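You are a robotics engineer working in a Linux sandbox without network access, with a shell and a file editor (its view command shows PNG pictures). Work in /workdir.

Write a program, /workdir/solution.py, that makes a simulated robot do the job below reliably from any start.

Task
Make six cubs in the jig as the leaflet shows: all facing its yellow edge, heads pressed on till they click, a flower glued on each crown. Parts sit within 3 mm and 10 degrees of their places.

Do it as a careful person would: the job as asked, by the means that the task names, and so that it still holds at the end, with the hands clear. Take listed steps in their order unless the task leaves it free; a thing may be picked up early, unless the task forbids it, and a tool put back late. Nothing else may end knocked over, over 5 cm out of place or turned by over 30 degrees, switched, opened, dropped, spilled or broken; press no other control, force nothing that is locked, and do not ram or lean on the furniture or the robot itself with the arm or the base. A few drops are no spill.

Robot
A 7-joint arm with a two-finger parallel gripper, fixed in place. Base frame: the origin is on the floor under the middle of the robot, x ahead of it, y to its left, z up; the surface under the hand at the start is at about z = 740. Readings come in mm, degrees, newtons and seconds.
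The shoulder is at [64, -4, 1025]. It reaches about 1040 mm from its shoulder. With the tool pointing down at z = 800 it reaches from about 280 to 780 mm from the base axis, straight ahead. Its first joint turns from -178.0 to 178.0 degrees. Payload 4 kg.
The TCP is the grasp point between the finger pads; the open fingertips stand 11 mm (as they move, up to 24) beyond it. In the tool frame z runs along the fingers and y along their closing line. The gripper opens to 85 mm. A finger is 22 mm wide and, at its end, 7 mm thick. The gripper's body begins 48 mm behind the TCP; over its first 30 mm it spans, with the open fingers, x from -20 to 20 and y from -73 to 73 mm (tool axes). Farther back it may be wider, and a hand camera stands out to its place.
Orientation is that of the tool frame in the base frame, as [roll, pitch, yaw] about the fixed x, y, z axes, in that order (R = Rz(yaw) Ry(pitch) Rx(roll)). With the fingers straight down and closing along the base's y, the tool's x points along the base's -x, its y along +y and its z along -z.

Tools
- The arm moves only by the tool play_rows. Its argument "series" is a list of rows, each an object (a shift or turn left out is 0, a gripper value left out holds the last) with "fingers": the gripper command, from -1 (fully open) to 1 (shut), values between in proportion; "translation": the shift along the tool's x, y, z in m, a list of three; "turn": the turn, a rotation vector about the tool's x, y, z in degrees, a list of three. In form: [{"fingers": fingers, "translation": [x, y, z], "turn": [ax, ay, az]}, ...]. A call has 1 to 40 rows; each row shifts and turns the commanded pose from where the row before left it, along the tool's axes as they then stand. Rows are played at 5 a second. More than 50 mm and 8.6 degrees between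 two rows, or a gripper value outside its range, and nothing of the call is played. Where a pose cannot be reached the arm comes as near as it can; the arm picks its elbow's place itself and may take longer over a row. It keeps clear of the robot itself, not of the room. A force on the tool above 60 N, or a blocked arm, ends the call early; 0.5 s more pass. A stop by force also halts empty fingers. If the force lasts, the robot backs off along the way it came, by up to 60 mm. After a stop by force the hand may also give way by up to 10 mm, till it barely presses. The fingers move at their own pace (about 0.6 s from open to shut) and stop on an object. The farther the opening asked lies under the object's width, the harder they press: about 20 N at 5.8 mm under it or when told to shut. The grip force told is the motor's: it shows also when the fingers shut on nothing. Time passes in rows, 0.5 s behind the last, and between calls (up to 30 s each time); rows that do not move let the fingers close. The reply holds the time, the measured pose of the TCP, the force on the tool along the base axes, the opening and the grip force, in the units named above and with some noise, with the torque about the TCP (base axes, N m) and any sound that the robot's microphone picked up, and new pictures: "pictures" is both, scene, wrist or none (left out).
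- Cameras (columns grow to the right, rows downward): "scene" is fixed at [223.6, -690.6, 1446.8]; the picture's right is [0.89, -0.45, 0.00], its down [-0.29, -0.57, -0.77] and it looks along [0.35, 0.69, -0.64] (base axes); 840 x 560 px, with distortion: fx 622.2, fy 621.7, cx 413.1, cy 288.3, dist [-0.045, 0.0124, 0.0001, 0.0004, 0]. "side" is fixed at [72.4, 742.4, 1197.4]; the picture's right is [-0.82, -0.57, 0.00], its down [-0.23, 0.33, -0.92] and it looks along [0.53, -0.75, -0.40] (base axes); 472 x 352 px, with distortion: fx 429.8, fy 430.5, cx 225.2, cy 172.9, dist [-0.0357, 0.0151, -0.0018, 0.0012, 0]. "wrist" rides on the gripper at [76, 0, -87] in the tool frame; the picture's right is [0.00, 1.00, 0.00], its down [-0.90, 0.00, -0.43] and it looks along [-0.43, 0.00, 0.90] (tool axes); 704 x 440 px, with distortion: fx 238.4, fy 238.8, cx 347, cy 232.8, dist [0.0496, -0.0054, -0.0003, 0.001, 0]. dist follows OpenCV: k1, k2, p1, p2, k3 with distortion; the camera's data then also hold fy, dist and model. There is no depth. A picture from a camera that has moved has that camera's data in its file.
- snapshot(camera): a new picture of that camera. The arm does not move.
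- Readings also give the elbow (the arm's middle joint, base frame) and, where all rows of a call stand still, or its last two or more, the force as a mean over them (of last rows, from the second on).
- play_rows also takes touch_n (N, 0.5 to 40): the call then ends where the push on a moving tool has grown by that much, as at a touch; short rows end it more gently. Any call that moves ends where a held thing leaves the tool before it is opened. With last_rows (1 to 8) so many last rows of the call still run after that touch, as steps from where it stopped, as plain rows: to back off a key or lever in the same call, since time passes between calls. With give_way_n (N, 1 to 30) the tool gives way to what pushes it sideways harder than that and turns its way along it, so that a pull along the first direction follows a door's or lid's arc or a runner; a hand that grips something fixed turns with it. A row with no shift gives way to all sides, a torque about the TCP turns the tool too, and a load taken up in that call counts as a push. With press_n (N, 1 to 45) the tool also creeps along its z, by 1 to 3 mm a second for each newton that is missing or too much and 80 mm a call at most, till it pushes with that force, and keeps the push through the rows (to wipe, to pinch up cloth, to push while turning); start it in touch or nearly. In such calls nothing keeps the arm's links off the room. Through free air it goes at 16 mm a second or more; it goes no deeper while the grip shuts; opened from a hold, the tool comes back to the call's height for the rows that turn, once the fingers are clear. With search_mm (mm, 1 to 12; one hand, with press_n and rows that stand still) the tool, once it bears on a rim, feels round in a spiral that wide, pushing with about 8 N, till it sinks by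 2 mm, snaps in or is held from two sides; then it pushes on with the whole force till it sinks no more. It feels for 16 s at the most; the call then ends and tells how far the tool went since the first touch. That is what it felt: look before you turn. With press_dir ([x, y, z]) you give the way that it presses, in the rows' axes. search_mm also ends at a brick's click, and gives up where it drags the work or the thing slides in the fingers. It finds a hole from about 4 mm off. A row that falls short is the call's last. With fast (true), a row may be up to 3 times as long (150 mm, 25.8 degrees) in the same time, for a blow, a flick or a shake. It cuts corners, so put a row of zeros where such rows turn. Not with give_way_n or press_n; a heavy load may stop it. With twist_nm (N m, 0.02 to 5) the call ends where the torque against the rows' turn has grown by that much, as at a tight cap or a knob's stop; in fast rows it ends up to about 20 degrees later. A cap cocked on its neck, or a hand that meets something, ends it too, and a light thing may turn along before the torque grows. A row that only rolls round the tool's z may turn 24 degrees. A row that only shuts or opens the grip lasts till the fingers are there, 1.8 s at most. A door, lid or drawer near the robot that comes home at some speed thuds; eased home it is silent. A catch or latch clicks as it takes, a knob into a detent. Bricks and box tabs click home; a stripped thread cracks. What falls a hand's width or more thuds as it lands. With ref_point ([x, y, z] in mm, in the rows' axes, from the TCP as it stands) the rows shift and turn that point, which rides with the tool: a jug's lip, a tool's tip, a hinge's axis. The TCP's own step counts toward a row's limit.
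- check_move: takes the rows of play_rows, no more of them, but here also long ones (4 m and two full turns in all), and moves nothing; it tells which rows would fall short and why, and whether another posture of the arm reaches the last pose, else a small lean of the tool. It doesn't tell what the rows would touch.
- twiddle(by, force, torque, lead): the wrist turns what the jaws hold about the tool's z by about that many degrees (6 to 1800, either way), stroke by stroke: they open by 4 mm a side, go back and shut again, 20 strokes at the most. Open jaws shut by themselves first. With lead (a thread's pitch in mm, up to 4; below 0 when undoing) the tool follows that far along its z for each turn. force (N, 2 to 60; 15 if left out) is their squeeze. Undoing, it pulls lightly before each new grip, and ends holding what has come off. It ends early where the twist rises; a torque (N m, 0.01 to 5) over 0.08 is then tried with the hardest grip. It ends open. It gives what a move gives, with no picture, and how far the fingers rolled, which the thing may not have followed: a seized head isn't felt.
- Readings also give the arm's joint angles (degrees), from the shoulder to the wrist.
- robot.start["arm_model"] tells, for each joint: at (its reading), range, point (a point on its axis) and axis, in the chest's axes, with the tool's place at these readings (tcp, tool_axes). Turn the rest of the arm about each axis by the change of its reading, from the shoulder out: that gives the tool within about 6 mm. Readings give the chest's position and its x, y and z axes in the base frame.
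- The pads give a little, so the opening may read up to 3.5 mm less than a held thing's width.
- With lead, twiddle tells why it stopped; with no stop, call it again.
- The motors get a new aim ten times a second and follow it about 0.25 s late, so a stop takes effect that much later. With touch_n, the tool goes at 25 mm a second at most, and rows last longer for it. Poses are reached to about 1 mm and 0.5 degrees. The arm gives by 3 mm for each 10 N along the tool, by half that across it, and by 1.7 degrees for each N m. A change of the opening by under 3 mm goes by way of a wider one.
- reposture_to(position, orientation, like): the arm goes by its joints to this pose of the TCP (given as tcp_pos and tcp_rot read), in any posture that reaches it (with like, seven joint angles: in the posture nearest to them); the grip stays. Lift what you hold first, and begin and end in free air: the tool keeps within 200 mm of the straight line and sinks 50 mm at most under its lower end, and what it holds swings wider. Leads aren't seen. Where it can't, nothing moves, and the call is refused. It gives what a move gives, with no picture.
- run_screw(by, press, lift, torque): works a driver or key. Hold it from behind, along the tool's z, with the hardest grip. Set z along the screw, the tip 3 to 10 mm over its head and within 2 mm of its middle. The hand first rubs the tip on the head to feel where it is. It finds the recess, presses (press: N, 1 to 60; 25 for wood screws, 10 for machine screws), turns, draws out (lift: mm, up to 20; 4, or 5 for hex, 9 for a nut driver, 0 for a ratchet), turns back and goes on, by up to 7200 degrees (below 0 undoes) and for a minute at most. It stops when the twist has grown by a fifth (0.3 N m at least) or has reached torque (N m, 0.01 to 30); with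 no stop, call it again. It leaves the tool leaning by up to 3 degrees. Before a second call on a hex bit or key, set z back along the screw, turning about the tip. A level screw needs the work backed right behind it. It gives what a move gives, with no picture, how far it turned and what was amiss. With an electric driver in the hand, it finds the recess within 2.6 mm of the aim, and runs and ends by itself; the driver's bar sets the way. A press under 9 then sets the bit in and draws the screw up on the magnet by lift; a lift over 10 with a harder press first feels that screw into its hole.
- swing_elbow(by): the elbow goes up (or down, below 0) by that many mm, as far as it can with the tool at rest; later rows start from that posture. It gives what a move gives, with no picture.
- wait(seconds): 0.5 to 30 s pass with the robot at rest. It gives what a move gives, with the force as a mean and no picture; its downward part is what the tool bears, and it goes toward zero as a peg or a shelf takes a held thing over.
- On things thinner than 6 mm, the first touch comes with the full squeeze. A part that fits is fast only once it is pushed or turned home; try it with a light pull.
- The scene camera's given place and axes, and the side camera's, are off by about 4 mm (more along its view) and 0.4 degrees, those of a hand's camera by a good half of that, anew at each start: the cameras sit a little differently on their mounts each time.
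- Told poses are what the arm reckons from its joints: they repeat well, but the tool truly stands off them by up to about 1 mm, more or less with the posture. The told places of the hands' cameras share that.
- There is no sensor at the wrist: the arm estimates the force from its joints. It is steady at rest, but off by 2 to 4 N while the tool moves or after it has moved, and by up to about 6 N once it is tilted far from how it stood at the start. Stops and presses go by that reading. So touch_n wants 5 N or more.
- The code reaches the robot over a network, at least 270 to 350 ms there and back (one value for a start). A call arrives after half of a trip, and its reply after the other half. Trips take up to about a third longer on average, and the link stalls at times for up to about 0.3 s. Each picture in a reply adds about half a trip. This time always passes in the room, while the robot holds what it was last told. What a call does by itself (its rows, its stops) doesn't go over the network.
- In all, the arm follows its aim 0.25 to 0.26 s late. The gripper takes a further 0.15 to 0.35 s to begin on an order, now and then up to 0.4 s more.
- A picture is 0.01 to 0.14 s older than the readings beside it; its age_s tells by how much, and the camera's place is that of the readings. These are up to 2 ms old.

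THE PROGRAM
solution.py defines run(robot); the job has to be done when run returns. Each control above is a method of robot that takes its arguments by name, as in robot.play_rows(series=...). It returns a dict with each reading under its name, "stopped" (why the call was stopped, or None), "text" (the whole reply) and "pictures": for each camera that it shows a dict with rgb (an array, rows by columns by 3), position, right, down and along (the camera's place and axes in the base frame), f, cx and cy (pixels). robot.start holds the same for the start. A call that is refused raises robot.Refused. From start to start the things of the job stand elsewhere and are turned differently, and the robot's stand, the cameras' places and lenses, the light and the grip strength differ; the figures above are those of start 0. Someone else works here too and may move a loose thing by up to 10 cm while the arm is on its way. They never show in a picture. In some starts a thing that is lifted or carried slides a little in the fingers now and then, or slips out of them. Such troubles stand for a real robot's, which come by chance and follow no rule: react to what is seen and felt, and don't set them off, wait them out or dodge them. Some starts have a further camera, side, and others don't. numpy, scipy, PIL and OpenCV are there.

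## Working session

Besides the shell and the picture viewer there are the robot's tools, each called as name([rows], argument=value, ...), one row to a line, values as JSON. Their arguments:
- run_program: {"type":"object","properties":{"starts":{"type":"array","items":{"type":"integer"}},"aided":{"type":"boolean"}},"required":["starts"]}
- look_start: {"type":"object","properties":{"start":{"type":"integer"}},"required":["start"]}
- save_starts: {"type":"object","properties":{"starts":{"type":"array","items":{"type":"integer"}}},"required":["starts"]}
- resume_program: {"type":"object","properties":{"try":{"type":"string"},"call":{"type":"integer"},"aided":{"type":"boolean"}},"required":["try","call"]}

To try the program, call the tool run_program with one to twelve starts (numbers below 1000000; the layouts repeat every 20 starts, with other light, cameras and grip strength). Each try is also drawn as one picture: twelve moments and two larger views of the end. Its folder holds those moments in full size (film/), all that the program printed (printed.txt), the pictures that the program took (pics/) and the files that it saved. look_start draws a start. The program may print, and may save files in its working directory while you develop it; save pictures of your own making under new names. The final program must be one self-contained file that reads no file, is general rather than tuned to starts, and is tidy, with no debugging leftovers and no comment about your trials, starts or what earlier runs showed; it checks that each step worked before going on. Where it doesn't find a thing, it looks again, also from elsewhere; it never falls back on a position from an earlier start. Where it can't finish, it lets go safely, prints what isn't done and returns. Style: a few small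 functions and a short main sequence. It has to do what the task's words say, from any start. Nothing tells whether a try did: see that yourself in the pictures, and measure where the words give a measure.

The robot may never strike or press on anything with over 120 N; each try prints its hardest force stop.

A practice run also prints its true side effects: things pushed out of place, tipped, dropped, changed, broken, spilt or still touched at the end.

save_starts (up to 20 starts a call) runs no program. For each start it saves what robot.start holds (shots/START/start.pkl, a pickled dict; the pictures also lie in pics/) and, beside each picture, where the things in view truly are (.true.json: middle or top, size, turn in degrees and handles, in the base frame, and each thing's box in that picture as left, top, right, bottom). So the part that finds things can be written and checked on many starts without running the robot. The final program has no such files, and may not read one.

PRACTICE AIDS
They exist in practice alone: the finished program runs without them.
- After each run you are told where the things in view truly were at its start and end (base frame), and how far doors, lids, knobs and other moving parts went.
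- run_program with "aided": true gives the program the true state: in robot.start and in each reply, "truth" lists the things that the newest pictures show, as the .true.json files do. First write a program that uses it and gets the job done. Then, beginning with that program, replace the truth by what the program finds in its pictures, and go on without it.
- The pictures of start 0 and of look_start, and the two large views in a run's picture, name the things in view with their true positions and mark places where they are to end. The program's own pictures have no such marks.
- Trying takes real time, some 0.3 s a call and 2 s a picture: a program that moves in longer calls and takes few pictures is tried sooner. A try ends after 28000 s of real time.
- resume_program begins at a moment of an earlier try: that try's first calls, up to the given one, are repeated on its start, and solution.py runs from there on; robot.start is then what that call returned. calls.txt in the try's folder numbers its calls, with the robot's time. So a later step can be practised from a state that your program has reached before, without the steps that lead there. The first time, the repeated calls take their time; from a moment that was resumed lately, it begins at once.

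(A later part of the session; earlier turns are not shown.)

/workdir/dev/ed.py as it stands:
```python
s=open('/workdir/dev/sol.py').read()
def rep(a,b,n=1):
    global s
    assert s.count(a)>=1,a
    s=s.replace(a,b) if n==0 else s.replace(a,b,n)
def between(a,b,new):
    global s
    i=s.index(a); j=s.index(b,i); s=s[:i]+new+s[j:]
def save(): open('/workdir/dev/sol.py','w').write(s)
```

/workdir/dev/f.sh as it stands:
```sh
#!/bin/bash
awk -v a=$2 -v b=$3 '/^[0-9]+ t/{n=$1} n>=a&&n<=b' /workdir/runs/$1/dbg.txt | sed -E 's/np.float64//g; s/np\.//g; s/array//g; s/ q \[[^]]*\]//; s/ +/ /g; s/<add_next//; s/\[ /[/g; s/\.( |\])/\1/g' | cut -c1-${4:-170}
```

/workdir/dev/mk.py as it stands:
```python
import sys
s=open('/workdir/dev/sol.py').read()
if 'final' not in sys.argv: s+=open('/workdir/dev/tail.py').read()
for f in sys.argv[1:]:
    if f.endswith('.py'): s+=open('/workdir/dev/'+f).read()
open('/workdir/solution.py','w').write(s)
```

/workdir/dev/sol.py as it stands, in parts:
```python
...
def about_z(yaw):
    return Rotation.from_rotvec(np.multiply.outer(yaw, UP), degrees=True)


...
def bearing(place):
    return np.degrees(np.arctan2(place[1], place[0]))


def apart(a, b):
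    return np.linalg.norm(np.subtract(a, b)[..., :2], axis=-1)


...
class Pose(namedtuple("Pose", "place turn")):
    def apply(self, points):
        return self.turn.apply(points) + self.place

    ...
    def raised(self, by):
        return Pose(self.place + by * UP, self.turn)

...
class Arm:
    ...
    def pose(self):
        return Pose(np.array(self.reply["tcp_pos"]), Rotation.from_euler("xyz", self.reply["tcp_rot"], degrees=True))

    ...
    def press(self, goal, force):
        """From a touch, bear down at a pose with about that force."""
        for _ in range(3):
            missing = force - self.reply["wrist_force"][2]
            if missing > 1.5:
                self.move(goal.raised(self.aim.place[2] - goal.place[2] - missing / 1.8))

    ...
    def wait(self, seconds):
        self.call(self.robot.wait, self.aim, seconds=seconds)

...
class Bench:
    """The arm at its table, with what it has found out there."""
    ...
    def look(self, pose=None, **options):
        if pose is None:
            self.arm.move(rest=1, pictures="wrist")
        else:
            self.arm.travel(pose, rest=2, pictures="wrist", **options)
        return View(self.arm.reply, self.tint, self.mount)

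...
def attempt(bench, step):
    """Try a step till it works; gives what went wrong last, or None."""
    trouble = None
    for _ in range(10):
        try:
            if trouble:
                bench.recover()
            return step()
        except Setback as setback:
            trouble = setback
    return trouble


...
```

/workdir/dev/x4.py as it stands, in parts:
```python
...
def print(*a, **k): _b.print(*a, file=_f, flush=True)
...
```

```bash
cd /workdir/dev; ./f.sh 021_start17 381 388 170 | grep -v "fit fit_upright"; echo; ./f.sh 021_start17 419 426 170; echo;  ./f.sh 021_start18 424 431 170; grep -n "def add_flower" -A28 ../runs/021_start17/solution.py | tail -18
```

```text
381 t951 take<add_flower n3 [420.5 -13.3 790.3] [180 0 -1] F [-1 0 0] w 19.6 27.8 
 held ower [-0.5 -0.3 21.3] tilt 1 rel yaw -54
382 t954 carry<line_up<add_flower n11 [607 -74.3 854.1] [180 0 18] F [-0 -0 2] w 19.6 27.6 
 held ower [0.1 -0.4 21.1] tilt 1 rel yaw -55
 fit see_held flower [607.3 -75 833.5] yaw 35.7 lean 0.1 share 0.65 | true [607.0, -74.0, 833.0] yaw -37 tilt 1 err [0.3 -1 0.5] 1
383 t955 close_in<line_up<add_flower n1 [606.5 -73.2 839.1] [180 0 18] F [-1 0 2] w 19.6 27.7 
 held ower [-0.4 -0.4 21.1] tilt 1 rel yaw -54
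384 t957 feel<add_flower n2 [605.7 -74 830.5] [180 0 18] F [-1 0 2] w 19.6 27.2 STOP 
 held ower [-0.7 -0.3 21.5] tilt 1 rel yaw -54
 held head [0.3 -0 39.5] tilt 0 rel yaw 163
385 t958 press<add_flower n1 [606.5 -73.8 830.3] [180 -0 18] F [-2 -1 8] w 19.6 27.8 
 held ower [-0.3 -1 21.3] tilt 1 rel yaw -54
 held head [-0.3 -1.1 39.3] tilt 1 rel yaw 163
386 t959 press<add_flower n1 [606.9 -73.8 830.2] [180 -0 18] F [-2 1 10] w 19.6 28.0 
 held ower [-0.6 -1.1 21.2] tilt 1 rel yaw -54
 held head [-0.7 -1.2 39.2] tilt 1 rel yaw 164
387 t967 wait<add_flower n0 [607 -73.8 830.2] [180 -0 18] F [-0 -0 9] w 19.6 28.1 
 held ower [-0.1 0.1 21.2] tilt 1 rel yaw -54
 held head [-1.1 -0.3 39.2] tilt 0 rel yaw 164
388 t969 look<add_flower n3 [605.9 -74 830.2] [180 0 18] F [1 0 2] w 19.6 28.0 
 held ower [-0.5 -1.3 21.2] tilt 1 rel yaw -54
 held head [-1.8 -0.7 39.2] tilt 0 rel yaw 164
 fit add_flower head [606.5 -74.5 791.4] yaw -179.6 lean 0.0 share 0.45 | true [604.0, -74.0, 791.0] yaw -178 tilt 0 err [1.4 -0.5 0.4] -2

419 t1044 take<add_flower n3 [419.2 -10.8 790.1] [180 0 -2] F [1 2 1] w 19.6 27.6 
 held ower [-0.2 0.2 21.1] tilt 0 rel yaw -54
420 t1047 carry<line_up<add_flower n11 [604.8 -75.2 854.4] [180 0 18] F [0 1 1] w 19.6 28.3 
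 held ower [0.3 -0.1 21.4] tilt 0 rel yaw -54
 fit see_held flower [605.8 -75.6 833.8] yaw 36.2 lean 0.2 share 0.52 | true [605.0, -75.0, 833.0] yaw -36 tilt 0 err [0.8 -0.6 0.8] 0
421 t1048 close_in<line_up<add_flower n1 [604.9 -74.8 839.2] [180 0 18] F [0 -0 2] w 19.6 27.7 
 held ower [0.4 -0.7 21.2] tilt 0 rel yaw -54
422 t1050 feel<add_flower n2 [604.9 -73.2 830.5] [180 0 18] F [-0 1 3] w 19.6 27.8 STOP 
 held ower [0.2 -0.2 21.5] tilt 0 rel yaw -54
 held head [-1 0.5 39.5] tilt 0 rel yaw 164
423 t1051 press<add_flower n1 [606.3 -73.8 830 ] [-180 -0 17] F [-0 -0 8] w 19.6 27.8 
 held ower [0.8 -0.5 21 ] tilt 0 rel yaw -54
 held head [-0.6 0.2 39 ] tilt 1 rel yaw 165
424 t1052 press<add_flower n1 [606.8 -73.8 830 ] [-180 -0 17] F [-2 -0 9] w 19.6 27.4 
 held ower [0.3 -0.6 21 ] tilt 0 rel yaw -54
 held head [-1.1 0.1 39 ] tilt 1 rel yaw 165
425 t1060 wait<add_flower n0 [607.3 -74 830.2] [-180 -0 17] F [-2 -0 10] w 19.6 27.4 
 held ower [-0.1 -1 21.2] tilt 0 rel yaw -54
 held head [-1.5 -0.2 39.2] tilt 0 rel yaw 165
426 t1061 look<add_flower n3 [605.6 -73.8 830.4] [-180 -0 17] F [-0 1 3] w 19.6 27.9 
 held ower [0.5 -0.5 21.4] tilt 0 rel yaw -54
 held head [-0.8 0.2 39.4] tilt 0 rel yaw 165
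 fit add_flower head [606.8 -74.8 791.1] yaw -179.7 lean 0.0 share 0.52 | true [605.0, -74.0, 791.0] yaw -178 tilt 0 err [0.7 -0.8 0.1] -2

424 t1121 take<add_flower n3 [420.5 64.2 789 ] [180 0 10] F [-1 2 -4] w 19.5 26.8 
 held ower [0.5 0.2 20 ] tilt 0 rel yaw 126
425 t1124 carry<line_up<add_flower n11 [607.2 -10.5 852.9] [180 -0 -18] F [-0 -1 -2] w 19.5 26.7 
 held ower [-0.1 0.5 19.9] tilt 0 rel yaw 127
 fit see_held flower [607.5 -11.2 832.2] yaw 37.0 lean 0.1 share 0.52 | true [607.0, -11.0, 833.0] yaw 109 tilt 0 err [0.5 -0.2 -0.8] 0
426 t1126 close_in<line_up<add_flower n1 [607.6 -9.6 838.7] [180 -0 -18] F [-2 1 -1] w 19.5 27.1 
 held ower [0.5 0.2 20.7] tilt 0 rel yaw 126
427 t1127 feel<add_flower n2 [606.1 -9.2 829.5] [180 0 -18] F [-1 0 -2] w 19.5 26.7 STOP 
 held ower [-0.2 -0.2 20.5] tilt 0 rel yaw 126
 held head [-0.8 1 38.5] tilt 0 rel yaw -161
428 t1128 press<add_flower n1 [607.1 -8.7 829.4] [180 -0 -19] F [-3 -0 10] w 19.5 26.8 
 held ower [-0.1 0.3 20.4] tilt 0 rel yaw 127
 held head [-1.1 0.6 39.4] tilt 1 rel yaw -160
429 t1137 wait<add_flower n0 [607.4 -8.5 829.4] [180 -0 -19] F [-2 0 10] w 19.5 27.0 
 held ower [-0.3 0.6 20.4] tilt 0 rel yaw 127
 held head [-1.4 0.9 39.4] tilt 1 rel yaw -160
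430 t1138 look<add_flower n3 [606.5 -8.6 829.5] [180 0 -19] F [0 1 -0] w 19.5 27.2 
 held ower [-0.3 0.5 20.5] tilt 0 rel yaw 127
 held head [-1 1.7 38.5] tilt 0 rel yaw -160
 fit add_flower head [607.3 -9.9 790.6] yaw 179.9 lean 0.0 share 0.38 | true [605.0, -10.0, 791.0] yaw -179 tilt 0 err [1.2 0.1 -0.4] -1
431 t1140 look<add_flower n3 [605.9 -8.9 833.9] [180 0 -19] F [-1 2 -3] w 19.5 26.5 
 held ower [0.1 0 20.9] tilt 0 rel yaw 127
 fit add_flower head [607.3 -9.9 791.2] yaw 179.9 lean 0.0 share 0.36 | true [605.0, -10.0, 791.0] yaw -179 tilt 0 err [1.2 0.1 0.2] -1
971-        arm.feel(hand.raised(-5), force=5)
972-        arm.press(hand, 10)
973-        arm.wait(HOLD)
974-        before, _ = fit(HEAD.shape, [self.look(hand)], head, [1, 1, 1, 0.01, 0.01, 1])
975-        after, _ = fit(HEAD.shape, [self.look(hand.raised(4))], before.raised(2), [0.05, 0.05, 5, 0.01, 0.01, 0.01])
976-        arm.feel(hand.raised(-1), force=5)
977-        if after.place[2] - before.place[2] < 1.8:
978-            del self.dabbed[pocket]
979-            raise Setback("the flower did not stick")
980-        self.leave(FLOWER, pocket, target)
981-
982-    # -- the order of things
983-
984-    def missing(self):
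985-        return [(kind.name, pocket) for kind in (BODY, HEAD, FLOWER) for pocket in range(len(POCKETS))
986-                if (kind.name, pocket) not in self.built]
987-
988-    def add_next(self):
```

```bash
cd /workdir/dev; cat > x7.py <<'E'

def _x(robot):
    b=Bench(robot); arm=b.arm; crown=np.array([606.7,39.8,805])
    def tr(l): print(l,arm.pose.place,arm.reply['wrist_force'],[(t['name'][-4:],t['centre'],t['tilt']) for t in arm.reply.get('truth',[]) if apart(t['centre'],crown)<10])
    def up(mm,n): arm.reply=robot.play_rows(series=[{'translation':[0,0,-mm/1000/n]}]*n,pictures='wrist')
    arm.wait(16); tr('w')
    for i in range(4): up(2.5,5); tr(i)
_run=_x
E
python mk.py x7.py
```

```text
(no output)
```

resume_program(try="035_start47", call=502, aided=true)

```text
start 47: the program ran to its end; ended at 1465 s after 5 calls; force stops 0; side effects: cub flower is still touched; picture: runs/038_start47/film.png
truly, at the start (base frame, mm): large cub body middle [562.0, 494.0, 755.0], turned 10.0 degrees; large flower middle [363.0, 113.0, 744.0], turned -29.0 degrees; large cub body middle [656.0, 294.0, 759.0], turned 62.0 degrees; large flower middle [656.0, 169.0, 744.0], turned -43.0 degrees; large cub body middle [725.0, 280.0, 755.0], turned -128.0 degrees; large flower middle [735.0, 97.0, 748.0], turned 103.0 degrees; large cub body middle [446.0, 132.0, 755.0], turned 12.0 degrees; large flower middle [512.0, 171.0, 744.0], turned 110.0 degrees; large cub body middle [363.0, 252.0, 755.0], turned 150.0 degrees; large flower middle [759.0, 204.0, 744.0], turned 7.0 degrees; large cub body middle [492.0, 420.0, 755.0], turned 108.0 degrees; large flower middle [671.0, -398.0, 744.0], turned 113.0 degrees; large cub head middle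 [411.0, -304.0, 754.0], turned 125.0 degrees; large cub head middle [744.0, -284.0, 754.0], turned 156.0 degrees; large cub head middle [356.0, -171.0, 754.0], turned 136.0 degrees; large cub head middle [658.0, -210.0, 758.0], turned -1.0 degrees
truly, at the end (base frame, mm): large cub body middle [543.0, 39.0, 769.0], turned -90.0 degrees; large flower middle [605.0, -25.0, 809.0], turned -18.0 degrees; large cub body middle [605.0, 104.0, 769.0], turned -91.0 degrees; large flower middle [543.0, 39.0, 809.0], turned -18.0 degrees; large cub body middle [604.0, 39.0, 773.0], turned -90.0 degrees; large flower middle [735.0, 97.0, 748.0], turned 103.0 degrees; large cub body middle [543.0, -24.0, 769.0], turned -90.0 degrees; large flower middle [544.0, -25.0, 809.0], turned -162.0 degrees; large cub body middle [543.0, 104.0, 769.0], turned -90.0 degrees; large flower middle [605.0, 39.0, 813.0], turned 55.0 degrees; large cub body middle [605.0, -25.0, 769.0], turned -90.0 degrees; large flower middle [544.0, 104.0, 809.0], turned -162.0 degrees; large cub head middle [604.0, 39.0, 795.0], turned -90.0 degrees; large cub head middle [605.0, 104.0, 791.0], turned -91.0 degrees; large cub head middle [542.0, 39.0, 791.0], turned -90.0 degrees; large cub head middle [542.0, 104.0, 791.0], turned -90.0 degrees
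w [608.5  41.2 829.4] [0.5, 0.3, 8.8] [('body', [606.0, 40.0, 769.0], 0), ('ower', [607.0, 40.0, 809.0], 1), ('head', [605.0, 40.0, 791.0], 0)]
0 [608.6  40.9 829.4] [0.6, 0.6, 5.2] [('body', [606.0, 40.0, 769.0], 0), ('ower', [607.0, 40.0, 809.0], 1), ('head', [605.0, 40.0, 791.0], 0)]
1 [607.6  40.7 829.6] [1.0, 0.8, 0.8] [('body', [605.0, 39.0, 769.0], 0), ('ower', [606.0, 39.0, 809.0], 1), ('head', [605.0, 39.0, 791.0], 0)]
2 [607.1  40.7 830.3] [0.9, 0.1, -2.9] [('body', [604.0, 39.0, 770.0], 0), ('ower', [605.0, 39.0, 810.0], 1), ('head', [604.0, 39.0, 791.0], 0)]
3 [606.8  40.4 833.6] [0.0, 0.6, -1.9] [('body', [604.0, 39.0, 773.0], 1), ('ower', [605.0, 39.0, 813.0], 1), ('head', [603.0, 39.0, 795.0], 1)]
calls 5 time 1464.4 real 27
```

```bash
cd /workdir/dev; cat > x7.py <<'E'

def _x(robot):
    b=Bench(robot); arm=b.arm; crown=np.array([606.7,39.8,805])
    def tr(l): print(l,arm.pose.place,arm.reply['wrist_force'],[(t['name'][-4:],t['centre'],t['tilt']) for t in arm.reply.get('truth',[]) if apart(t['centre'],crown)<10])
    def up(mm): arm.reply=robot.play_rows(series=[{'translation':[0,0,-mm/1000]},{},{}],pictures='wrist')
    arm.wait(16); tr('w')
    up(7); tr(0); up(4); tr(1)
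_run=_x
E
python mk.py x7.py
```

```text
(no output)
```

resume_program(try="035_start47", call=502, aided=true)

```text
start 47: the program ran to its end; ended at 1460 s after 3 calls; force stops 0; side effects: cub flower is still touched; picture: runs/039_start47/film.png
truly, at the start (base frame, mm): large cub body middle [562.0, 494.0, 755.0], turned 10.0 degrees; large flower middle [363.0, 113.0, 744.0], turned -29.0 degrees; large cub body middle [656.0, 294.0, 759.0], turned 62.0 degrees; large flower middle [656.0, 169.0, 744.0], turned -43.0 degrees; large cub body middle [725.0, 280.0, 755.0], turned -128.0 degrees; large flower middle [735.0, 97.0, 748.0], turned 103.0 degrees; large cub body middle [446.0, 132.0, 755.0], turned 12.0 degrees; large flower middle [512.0, 171.0, 744.0], turned 110.0 degrees; large cub body middle [363.0, 252.0, 755.0], turned 150.0 degrees; large flower middle [759.0, 204.0, 744.0], turned 7.0 degrees; large cub body middle [492.0, 420.0, 755.0], turned 108.0 degrees; large flower middle [671.0, -398.0, 744.0], turned 113.0 degrees; large cub head middle [411.0, -304.0, 754.0], turned 125.0 degrees; large cub head middle [744.0, -284.0, 754.0], turned 156.0 degrees; large cub head middle [356.0, -171.0, 754.0], turned 136.0 degrees; large cub head middle [658.0, -210.0, 758.0], turned -1.0 degrees
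truly, at the end (base frame, mm): large cub body middle [543.0, 39.0, 769.0], turned -90.0 degrees; large flower middle [605.0, -25.0, 809.0], turned -18.0 degrees; large cub body middle [605.0, 104.0, 769.0], turned -91.0 degrees; large flower middle [543.0, 39.0, 809.0], turned -18.0 degrees; large cub body middle [604.0, 39.0, 774.0], turned -90.0 degrees; large flower middle [735.0, 97.0, 748.0], turned 103.0 degrees; large cub body middle [543.0, -24.0, 769.0], turned -90.0 degrees; large flower middle [544.0, -25.0, 809.0], turned -162.0 degrees; large cub body middle [543.0, 104.0, 769.0], turned -90.0 degrees; large flower middle [605.0, 39.0, 814.0], turned 55.0 degrees; large cub body middle [605.0, -25.0, 769.0], turned -90.0 degrees; large flower middle [544.0, 104.0, 809.0], turned -162.0 degrees; large cub head middle [604.0, 39.0, 795.0], turned -90.0 degrees; large cub head middle [605.0, 104.0, 791.0], turned -91.0 degrees; large cub head middle [542.0, 39.0, 791.0], turned -90.0 degrees; large cub head middle [542.0, 104.0, 791.0], turned -90.0 degrees
w [608.5  41.2 829.4] [0.5, 0.3, 8.7] [('body', [606.0, 40.0, 769.0], 0), ('ower', [607.0, 40.0, 809.0], 1), ('head', [605.0, 40.0, 791.0], 0)]
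0 [607.1  40.5 830. ] [2.3, 1.4, -1.8] [('body', [604.0, 39.0, 770.0], 0), ('ower', [605.0, 39.0, 810.0], 1), ('head', [604.0, 39.0, 791.0], 0)]
1 [607.   40.7 834.5] [0.2, -0.4, -1.9] [('body', [604.0, 39.0, 774.0], 1), ('ower', [605.0, 39.0, 814.0], 1), ('head', [604.0, 39.0, 795.0], 1)]
calls 3 time 1459.7 real 24
```

```bash
cd /workdir/dev; cat > dr.py <<'E'
import glob,re,numpy as np,sys
np.set_printoptions(precision=2,suppress=True)
def nums(s): return [float(x) for x in re.findall(r'-?\d+\.?\d*',s)]
R=[]
for f in sorted(glob.glob('/workdir/runs/'+sys.argv[1]+'/dbg.txt')):
    C=[(m[3],np.array(nums(m[4])),np.array(nums(m[6]))) for l in open(f) if (m:=re.match(r'(\d+) t(\d+) (\S+) n\d+ \[([^]]*)\] \[([^]]*)\] F \[([^]]*)\]',l))]
    for i,c in enumerate(C):
        if c[0].startswith('wait<add_flower'):
            j=i-1
            while C[j][0].startswith('press'): j-=1
            if not C[j][0].startswith('feel'): continue
            k=i+1
            while k<len(C) and not C[k][0].startswith('grip'): k+=1
            R.append([C[j][1],C[i-1][1]-C[j][1],c[1]-C[j][1],C[i+1][1]-C[j][1],C[i+2][1]-C[j][1],c[2],C[i+1][2],C[i+2][2]])
R=np.array(R); print(R.shape)
for n,k in zip('pressed waited unloaded lifted Fwait Funl Flift'.split(),range(1,8)): print(n,R[:,k].mean(0),R[:,k].std(0))
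d=R[:,3]-R[:,2]; print('spring back',d.mean(0),d.std(0),np.percentile(np.hypot(d[:,0],d[:,1]),[50,90,99,100]))
for lo,hi in ((500,570),(570,700)):
    m=(R[:,0,0]>lo)&(R[:,0,0]<hi); print(lo,R[m,2].mean(0),d[m].mean(0))
print(np.polyfit(R[:,0,1],R[:,2,1],1),np.polyfit(R[:,0,1],d[:,1],1))
E
python dr.py '03[45]*'
```

```text
(147, 8, 3)
pressed [ 0.48  0.13 -0.31] [0.7  0.5  0.13]
waited [ 0.69  0.24 -0.34] [0.78 0.7  0.15]
unloaded [-0.38  0.14  0.08] [0.93 0.79 0.31]
lifted [-0.55  0.21  3.98] [1.06 0.88 0.44]
Fwait [-0.79 -0.39  9.2 ] [1.32 1.17 0.86]
Funl [ 0.82 -0.29  0.27] [1.26 1.25 1.41]
Flift [ 0.05 -0.33 -0.75] [1.05 1.19 1.23]
spring back [-1.07 -0.1   0.42] [0.43 0.4  0.29] [1.2  1.59 2.07 2.51]
500 [ 0.46  0.2  -0.35] [-1.05 -0.04  0.38]
570 [ 0.87  0.28 -0.33] [-1.08 -0.15  0.45]
[0.   0.25] [-0.   -0.11]
```

```bash
cd /workdir/dev; python - <<'E'
from ed import *
rep('''        """From a touch, bear down at a pose with about that force."""
        for _ in range(3):
''','''        """From a touch, bear down at a pose with about that force; the aim is drawn in, since the loaded arm slides outward."""
        goal = Pose(goal.place - about_z(bearing(goal.place)).apply([force / 9, 0, 0]), goal.turn)
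        for _ in range(3):
''')
rep("[self.look(hand)], head,","[self.look(hand, step=2)], head,")
rep("[self.look(hand.raised(4))], before.raised(2), [0.05, 0.05, 5, 0.01, 0.01, 0.01])","[self.look(hand.raised(4), step=2)], before.raised(2), [0.05, 0.05, 5, 0.01, 0.01, 0.01])")
rep('''    """Try a step till it works; gives what went wrong last, or None."""''','''    """Try a step till it works; gives what went wrong last, or None. No error may leave the hand on the work."""''')
rep("except Setback as setback:","except Exception as setback:")
save()
E
python lint.py; grep -B4 -A6 "REFUSED" ../runs/035_start*/dbg.txt | grep -v "fit \|held" | sed -E 's/ +/ /g; s/..\/runs\///; s/dbg.txt//' | cut -c1-210
```

```text
unused {'run'}
135 1104
035_start40/-277 t851 feel<set_down<fetch n16 [467.9 26.8 772.7] [-180. -23. 75.] F [-0. -1. 3.] w 41.2 30.9 q [-52, 60, -62, 116, 55, 34, 35] STOP 
035_start40/-278 t852 grip<let_go<set_down n1 [468. 26.5 772.7] [-180. -23. 75.] F [-1. -1. 2.] w 52.4 0.1 q [-52, 60, -62, 116, 55, 34, 35] 
035_start40/-279 t854 look<let_go<set_down n5 [464.2 10.6 809.6] [-180. -23. 75.] F [-0. 0. 2.] w 52.4 0.0 q [-57, 58, -68, 115, 50, 40, 40] 
035_start40/-280 t856 straighten<find<fetch n5 [463.4 10.4 990.3] [180. -23. 75.] F [-0. 1. 1.] w 52.4 0.1 q [-65, 46, -89, 102, 30, 64, 47] 
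035_start40/: REFUSED reposture_to it found no way there; nothing moved
035_start40/:REFUSED reposture_to it found no way there; nothing moved
035_start40/- SETBACK the arm refused a move: it found no way there; nothing moved
035_start40/-280: the arm refused a move: it found no way there; nothing moved
035_start40/-281 t858 wait<recover n0 [463.6 10.4 989.8] [-180. -23. 75.] F [ 0. -0. 2.] w 52.4 0.2 q [-65, 46, -89, 102, 30, 64, 47] 
035_start40/-282 t859 grip<recover n1 [463.6 10.4 989.8] [-180. -23. 75.] F [-0. -0. 2.] w 58.4 0.1 q [-65, 46, -89, 102, 30, 64, 47] 
035_start40/-283 t860 recover n3 [ 458.8 -10.1 1040.8] [180. -23. 75.] F [-0. 1. 0.] w 58.4 0.0 q [-69, 45, -94, 95, 27, 73, 49] 
035_start40/-284 t862 straighten<recover n2 [458.5 -10.5 989.2] [-180. -23. 75.] F [-1. 1. 4.] w 58.4 0.1 q [-68, 47, -90, 102, 31, 66, 49] 
--
035_start49/-214 t619 feel<set_down<fetch n16 [416.1 -17.2 767.7] [179. -60. -74.] F [-2. -2. 2.] w 40.7 33.6 q [29, 61, -14, 118, -109, -72, -3] STOP 
035_start49/-215 t620 grip<let_go<set_down n1 [416. -17.2 767.7] [179. -60. -74.] F [-3. -2. 1.] w 51.9 0.0 q [29, 61, -14, 118, -109, -72, -3] 
035_start49/-216 t625 look<let_go<set_down n21 [407. 15.8 787.3] [179. -60. -74.] F [-2. -2. 1.] w 51.9 0.1 q [32, 58, -16, 116, -115, -75, 0] 
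035_start49/-217 t627 straighten<find<fetch n5 [418.9 15.2 990.6] [179. -60. -74.] F [-2. -3. 1.] w 51.9 0.0 q [27, 31, -21, 112, -124, -90, 27] 
035_start49/: REFUSED reposture_to it found no way there; nothing moved
035_start49/:REFUSED reposture_to it found no way there; nothing moved
035_start49/- SETBACK the arm refused a move: it found no way there; nothing moved
035_start49/-217: the arm refused a move: it found no way there; nothing moved
035_start49/-218 t629 wait<recover n0 [418.9 15.3 990. ] [179. -60. -74.] F [-2. -3. 1.] w 51.9 0.1 q [28, 31, -21, 112, -124, -90, 27] 
035_start49/-219 t630 grip<recover n1 [418.9 15.3 990.1] [179. -60. -74.] F [-2. -3. 1.] w 58.1 0.1 q [28, 31, -21, 112, -124, -90, 27] 
035_start49/-220 t632 recover n3 [ 406.7 61.9 1018.1] [179. -60. -74.] F [-2. -1. 1.] w 58.1 0.1 q [33, 30, -23, 106, -128, -97, 29] 
035_start49/-221 t633 straighten<recover n1 [415. 63.4 989.7] [179. -60. -74.] F [-1. 0. 0.] w 58.1 0.1 q [33, 34, -22, 106, -127, -94, 26] 
```

```bash
cd /workdir; grep -c "^  REFUSED" runs/0[2-3]*/dbg.txt | grep -v ":0"; grep -h "SETBACK" runs/02[1-5]*/dbg.txt runs/03[45]*/dbg.txt | cut -c1-60 | sort | uniq -c | sort -rn | head -30; cd dev; python mk.py final; cp sol.py sol_v8.py
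```

```text
runs/020_start8/dbg.txt:1
runs/035_start40/dbg.txt:1
runs/035_start49/dbg.txt:1
    157   SETBACK dropped
     38   SETBACK a place is out of the arm's reach
     11   SETBACK no good grip on a flower
     10   SETBACK no loose body is in sight
      8   SETBACK the fingers missed the body
      8   SETBACK something is in the way round the flower
      7   SETBACK the spot is not clear
      7   SETBACK stopped in row 17: the force on the tool passed it
      7   SETBACK something is in the way round the head
      6   SETBACK the flower is no longer where it was
      5   SETBACK the head is no longer where it was
      5   SETBACK stopped in row 20: the force on the tool passed it
      5   SETBACK stopped in row 14: the force on the tool passed it
      4   SETBACK the head did not click
      4   SETBACK the flower did not stick
      4   SETBACK the fingers missed the flower
      4   SETBACK the body does not go into its pocket
      4   SETBACK stopped in row 8: the force on the tool passed its
      3   SETBACK the body is no longer where it was
      2   SETBACK the bottle does not go into its stand
      2   SETBACK the arm refused a move: it found no way there; not
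      2   SETBACK stopped in row 7: the force on the tool passed its
      2   SETBACK stopped in row 5: the force on the tool passed its
      2   SETBACK stopped in row 3: the held thing left the tool; th
      2   SETBACK stopped in row 16: the force on the tool passed it
      2   SETBACK stopped in row 10: the force on the tool passed it
      1   SETBACK stopped in row 9: the force on the tool passed its
      1   SETBACK stopped in row 7: the held thing left the tool; th
      1   SETBACK stopped in row 5: the held thing left the tool; th
      1   SETBACK stopped in row 2: the held thing left the tool; th
```

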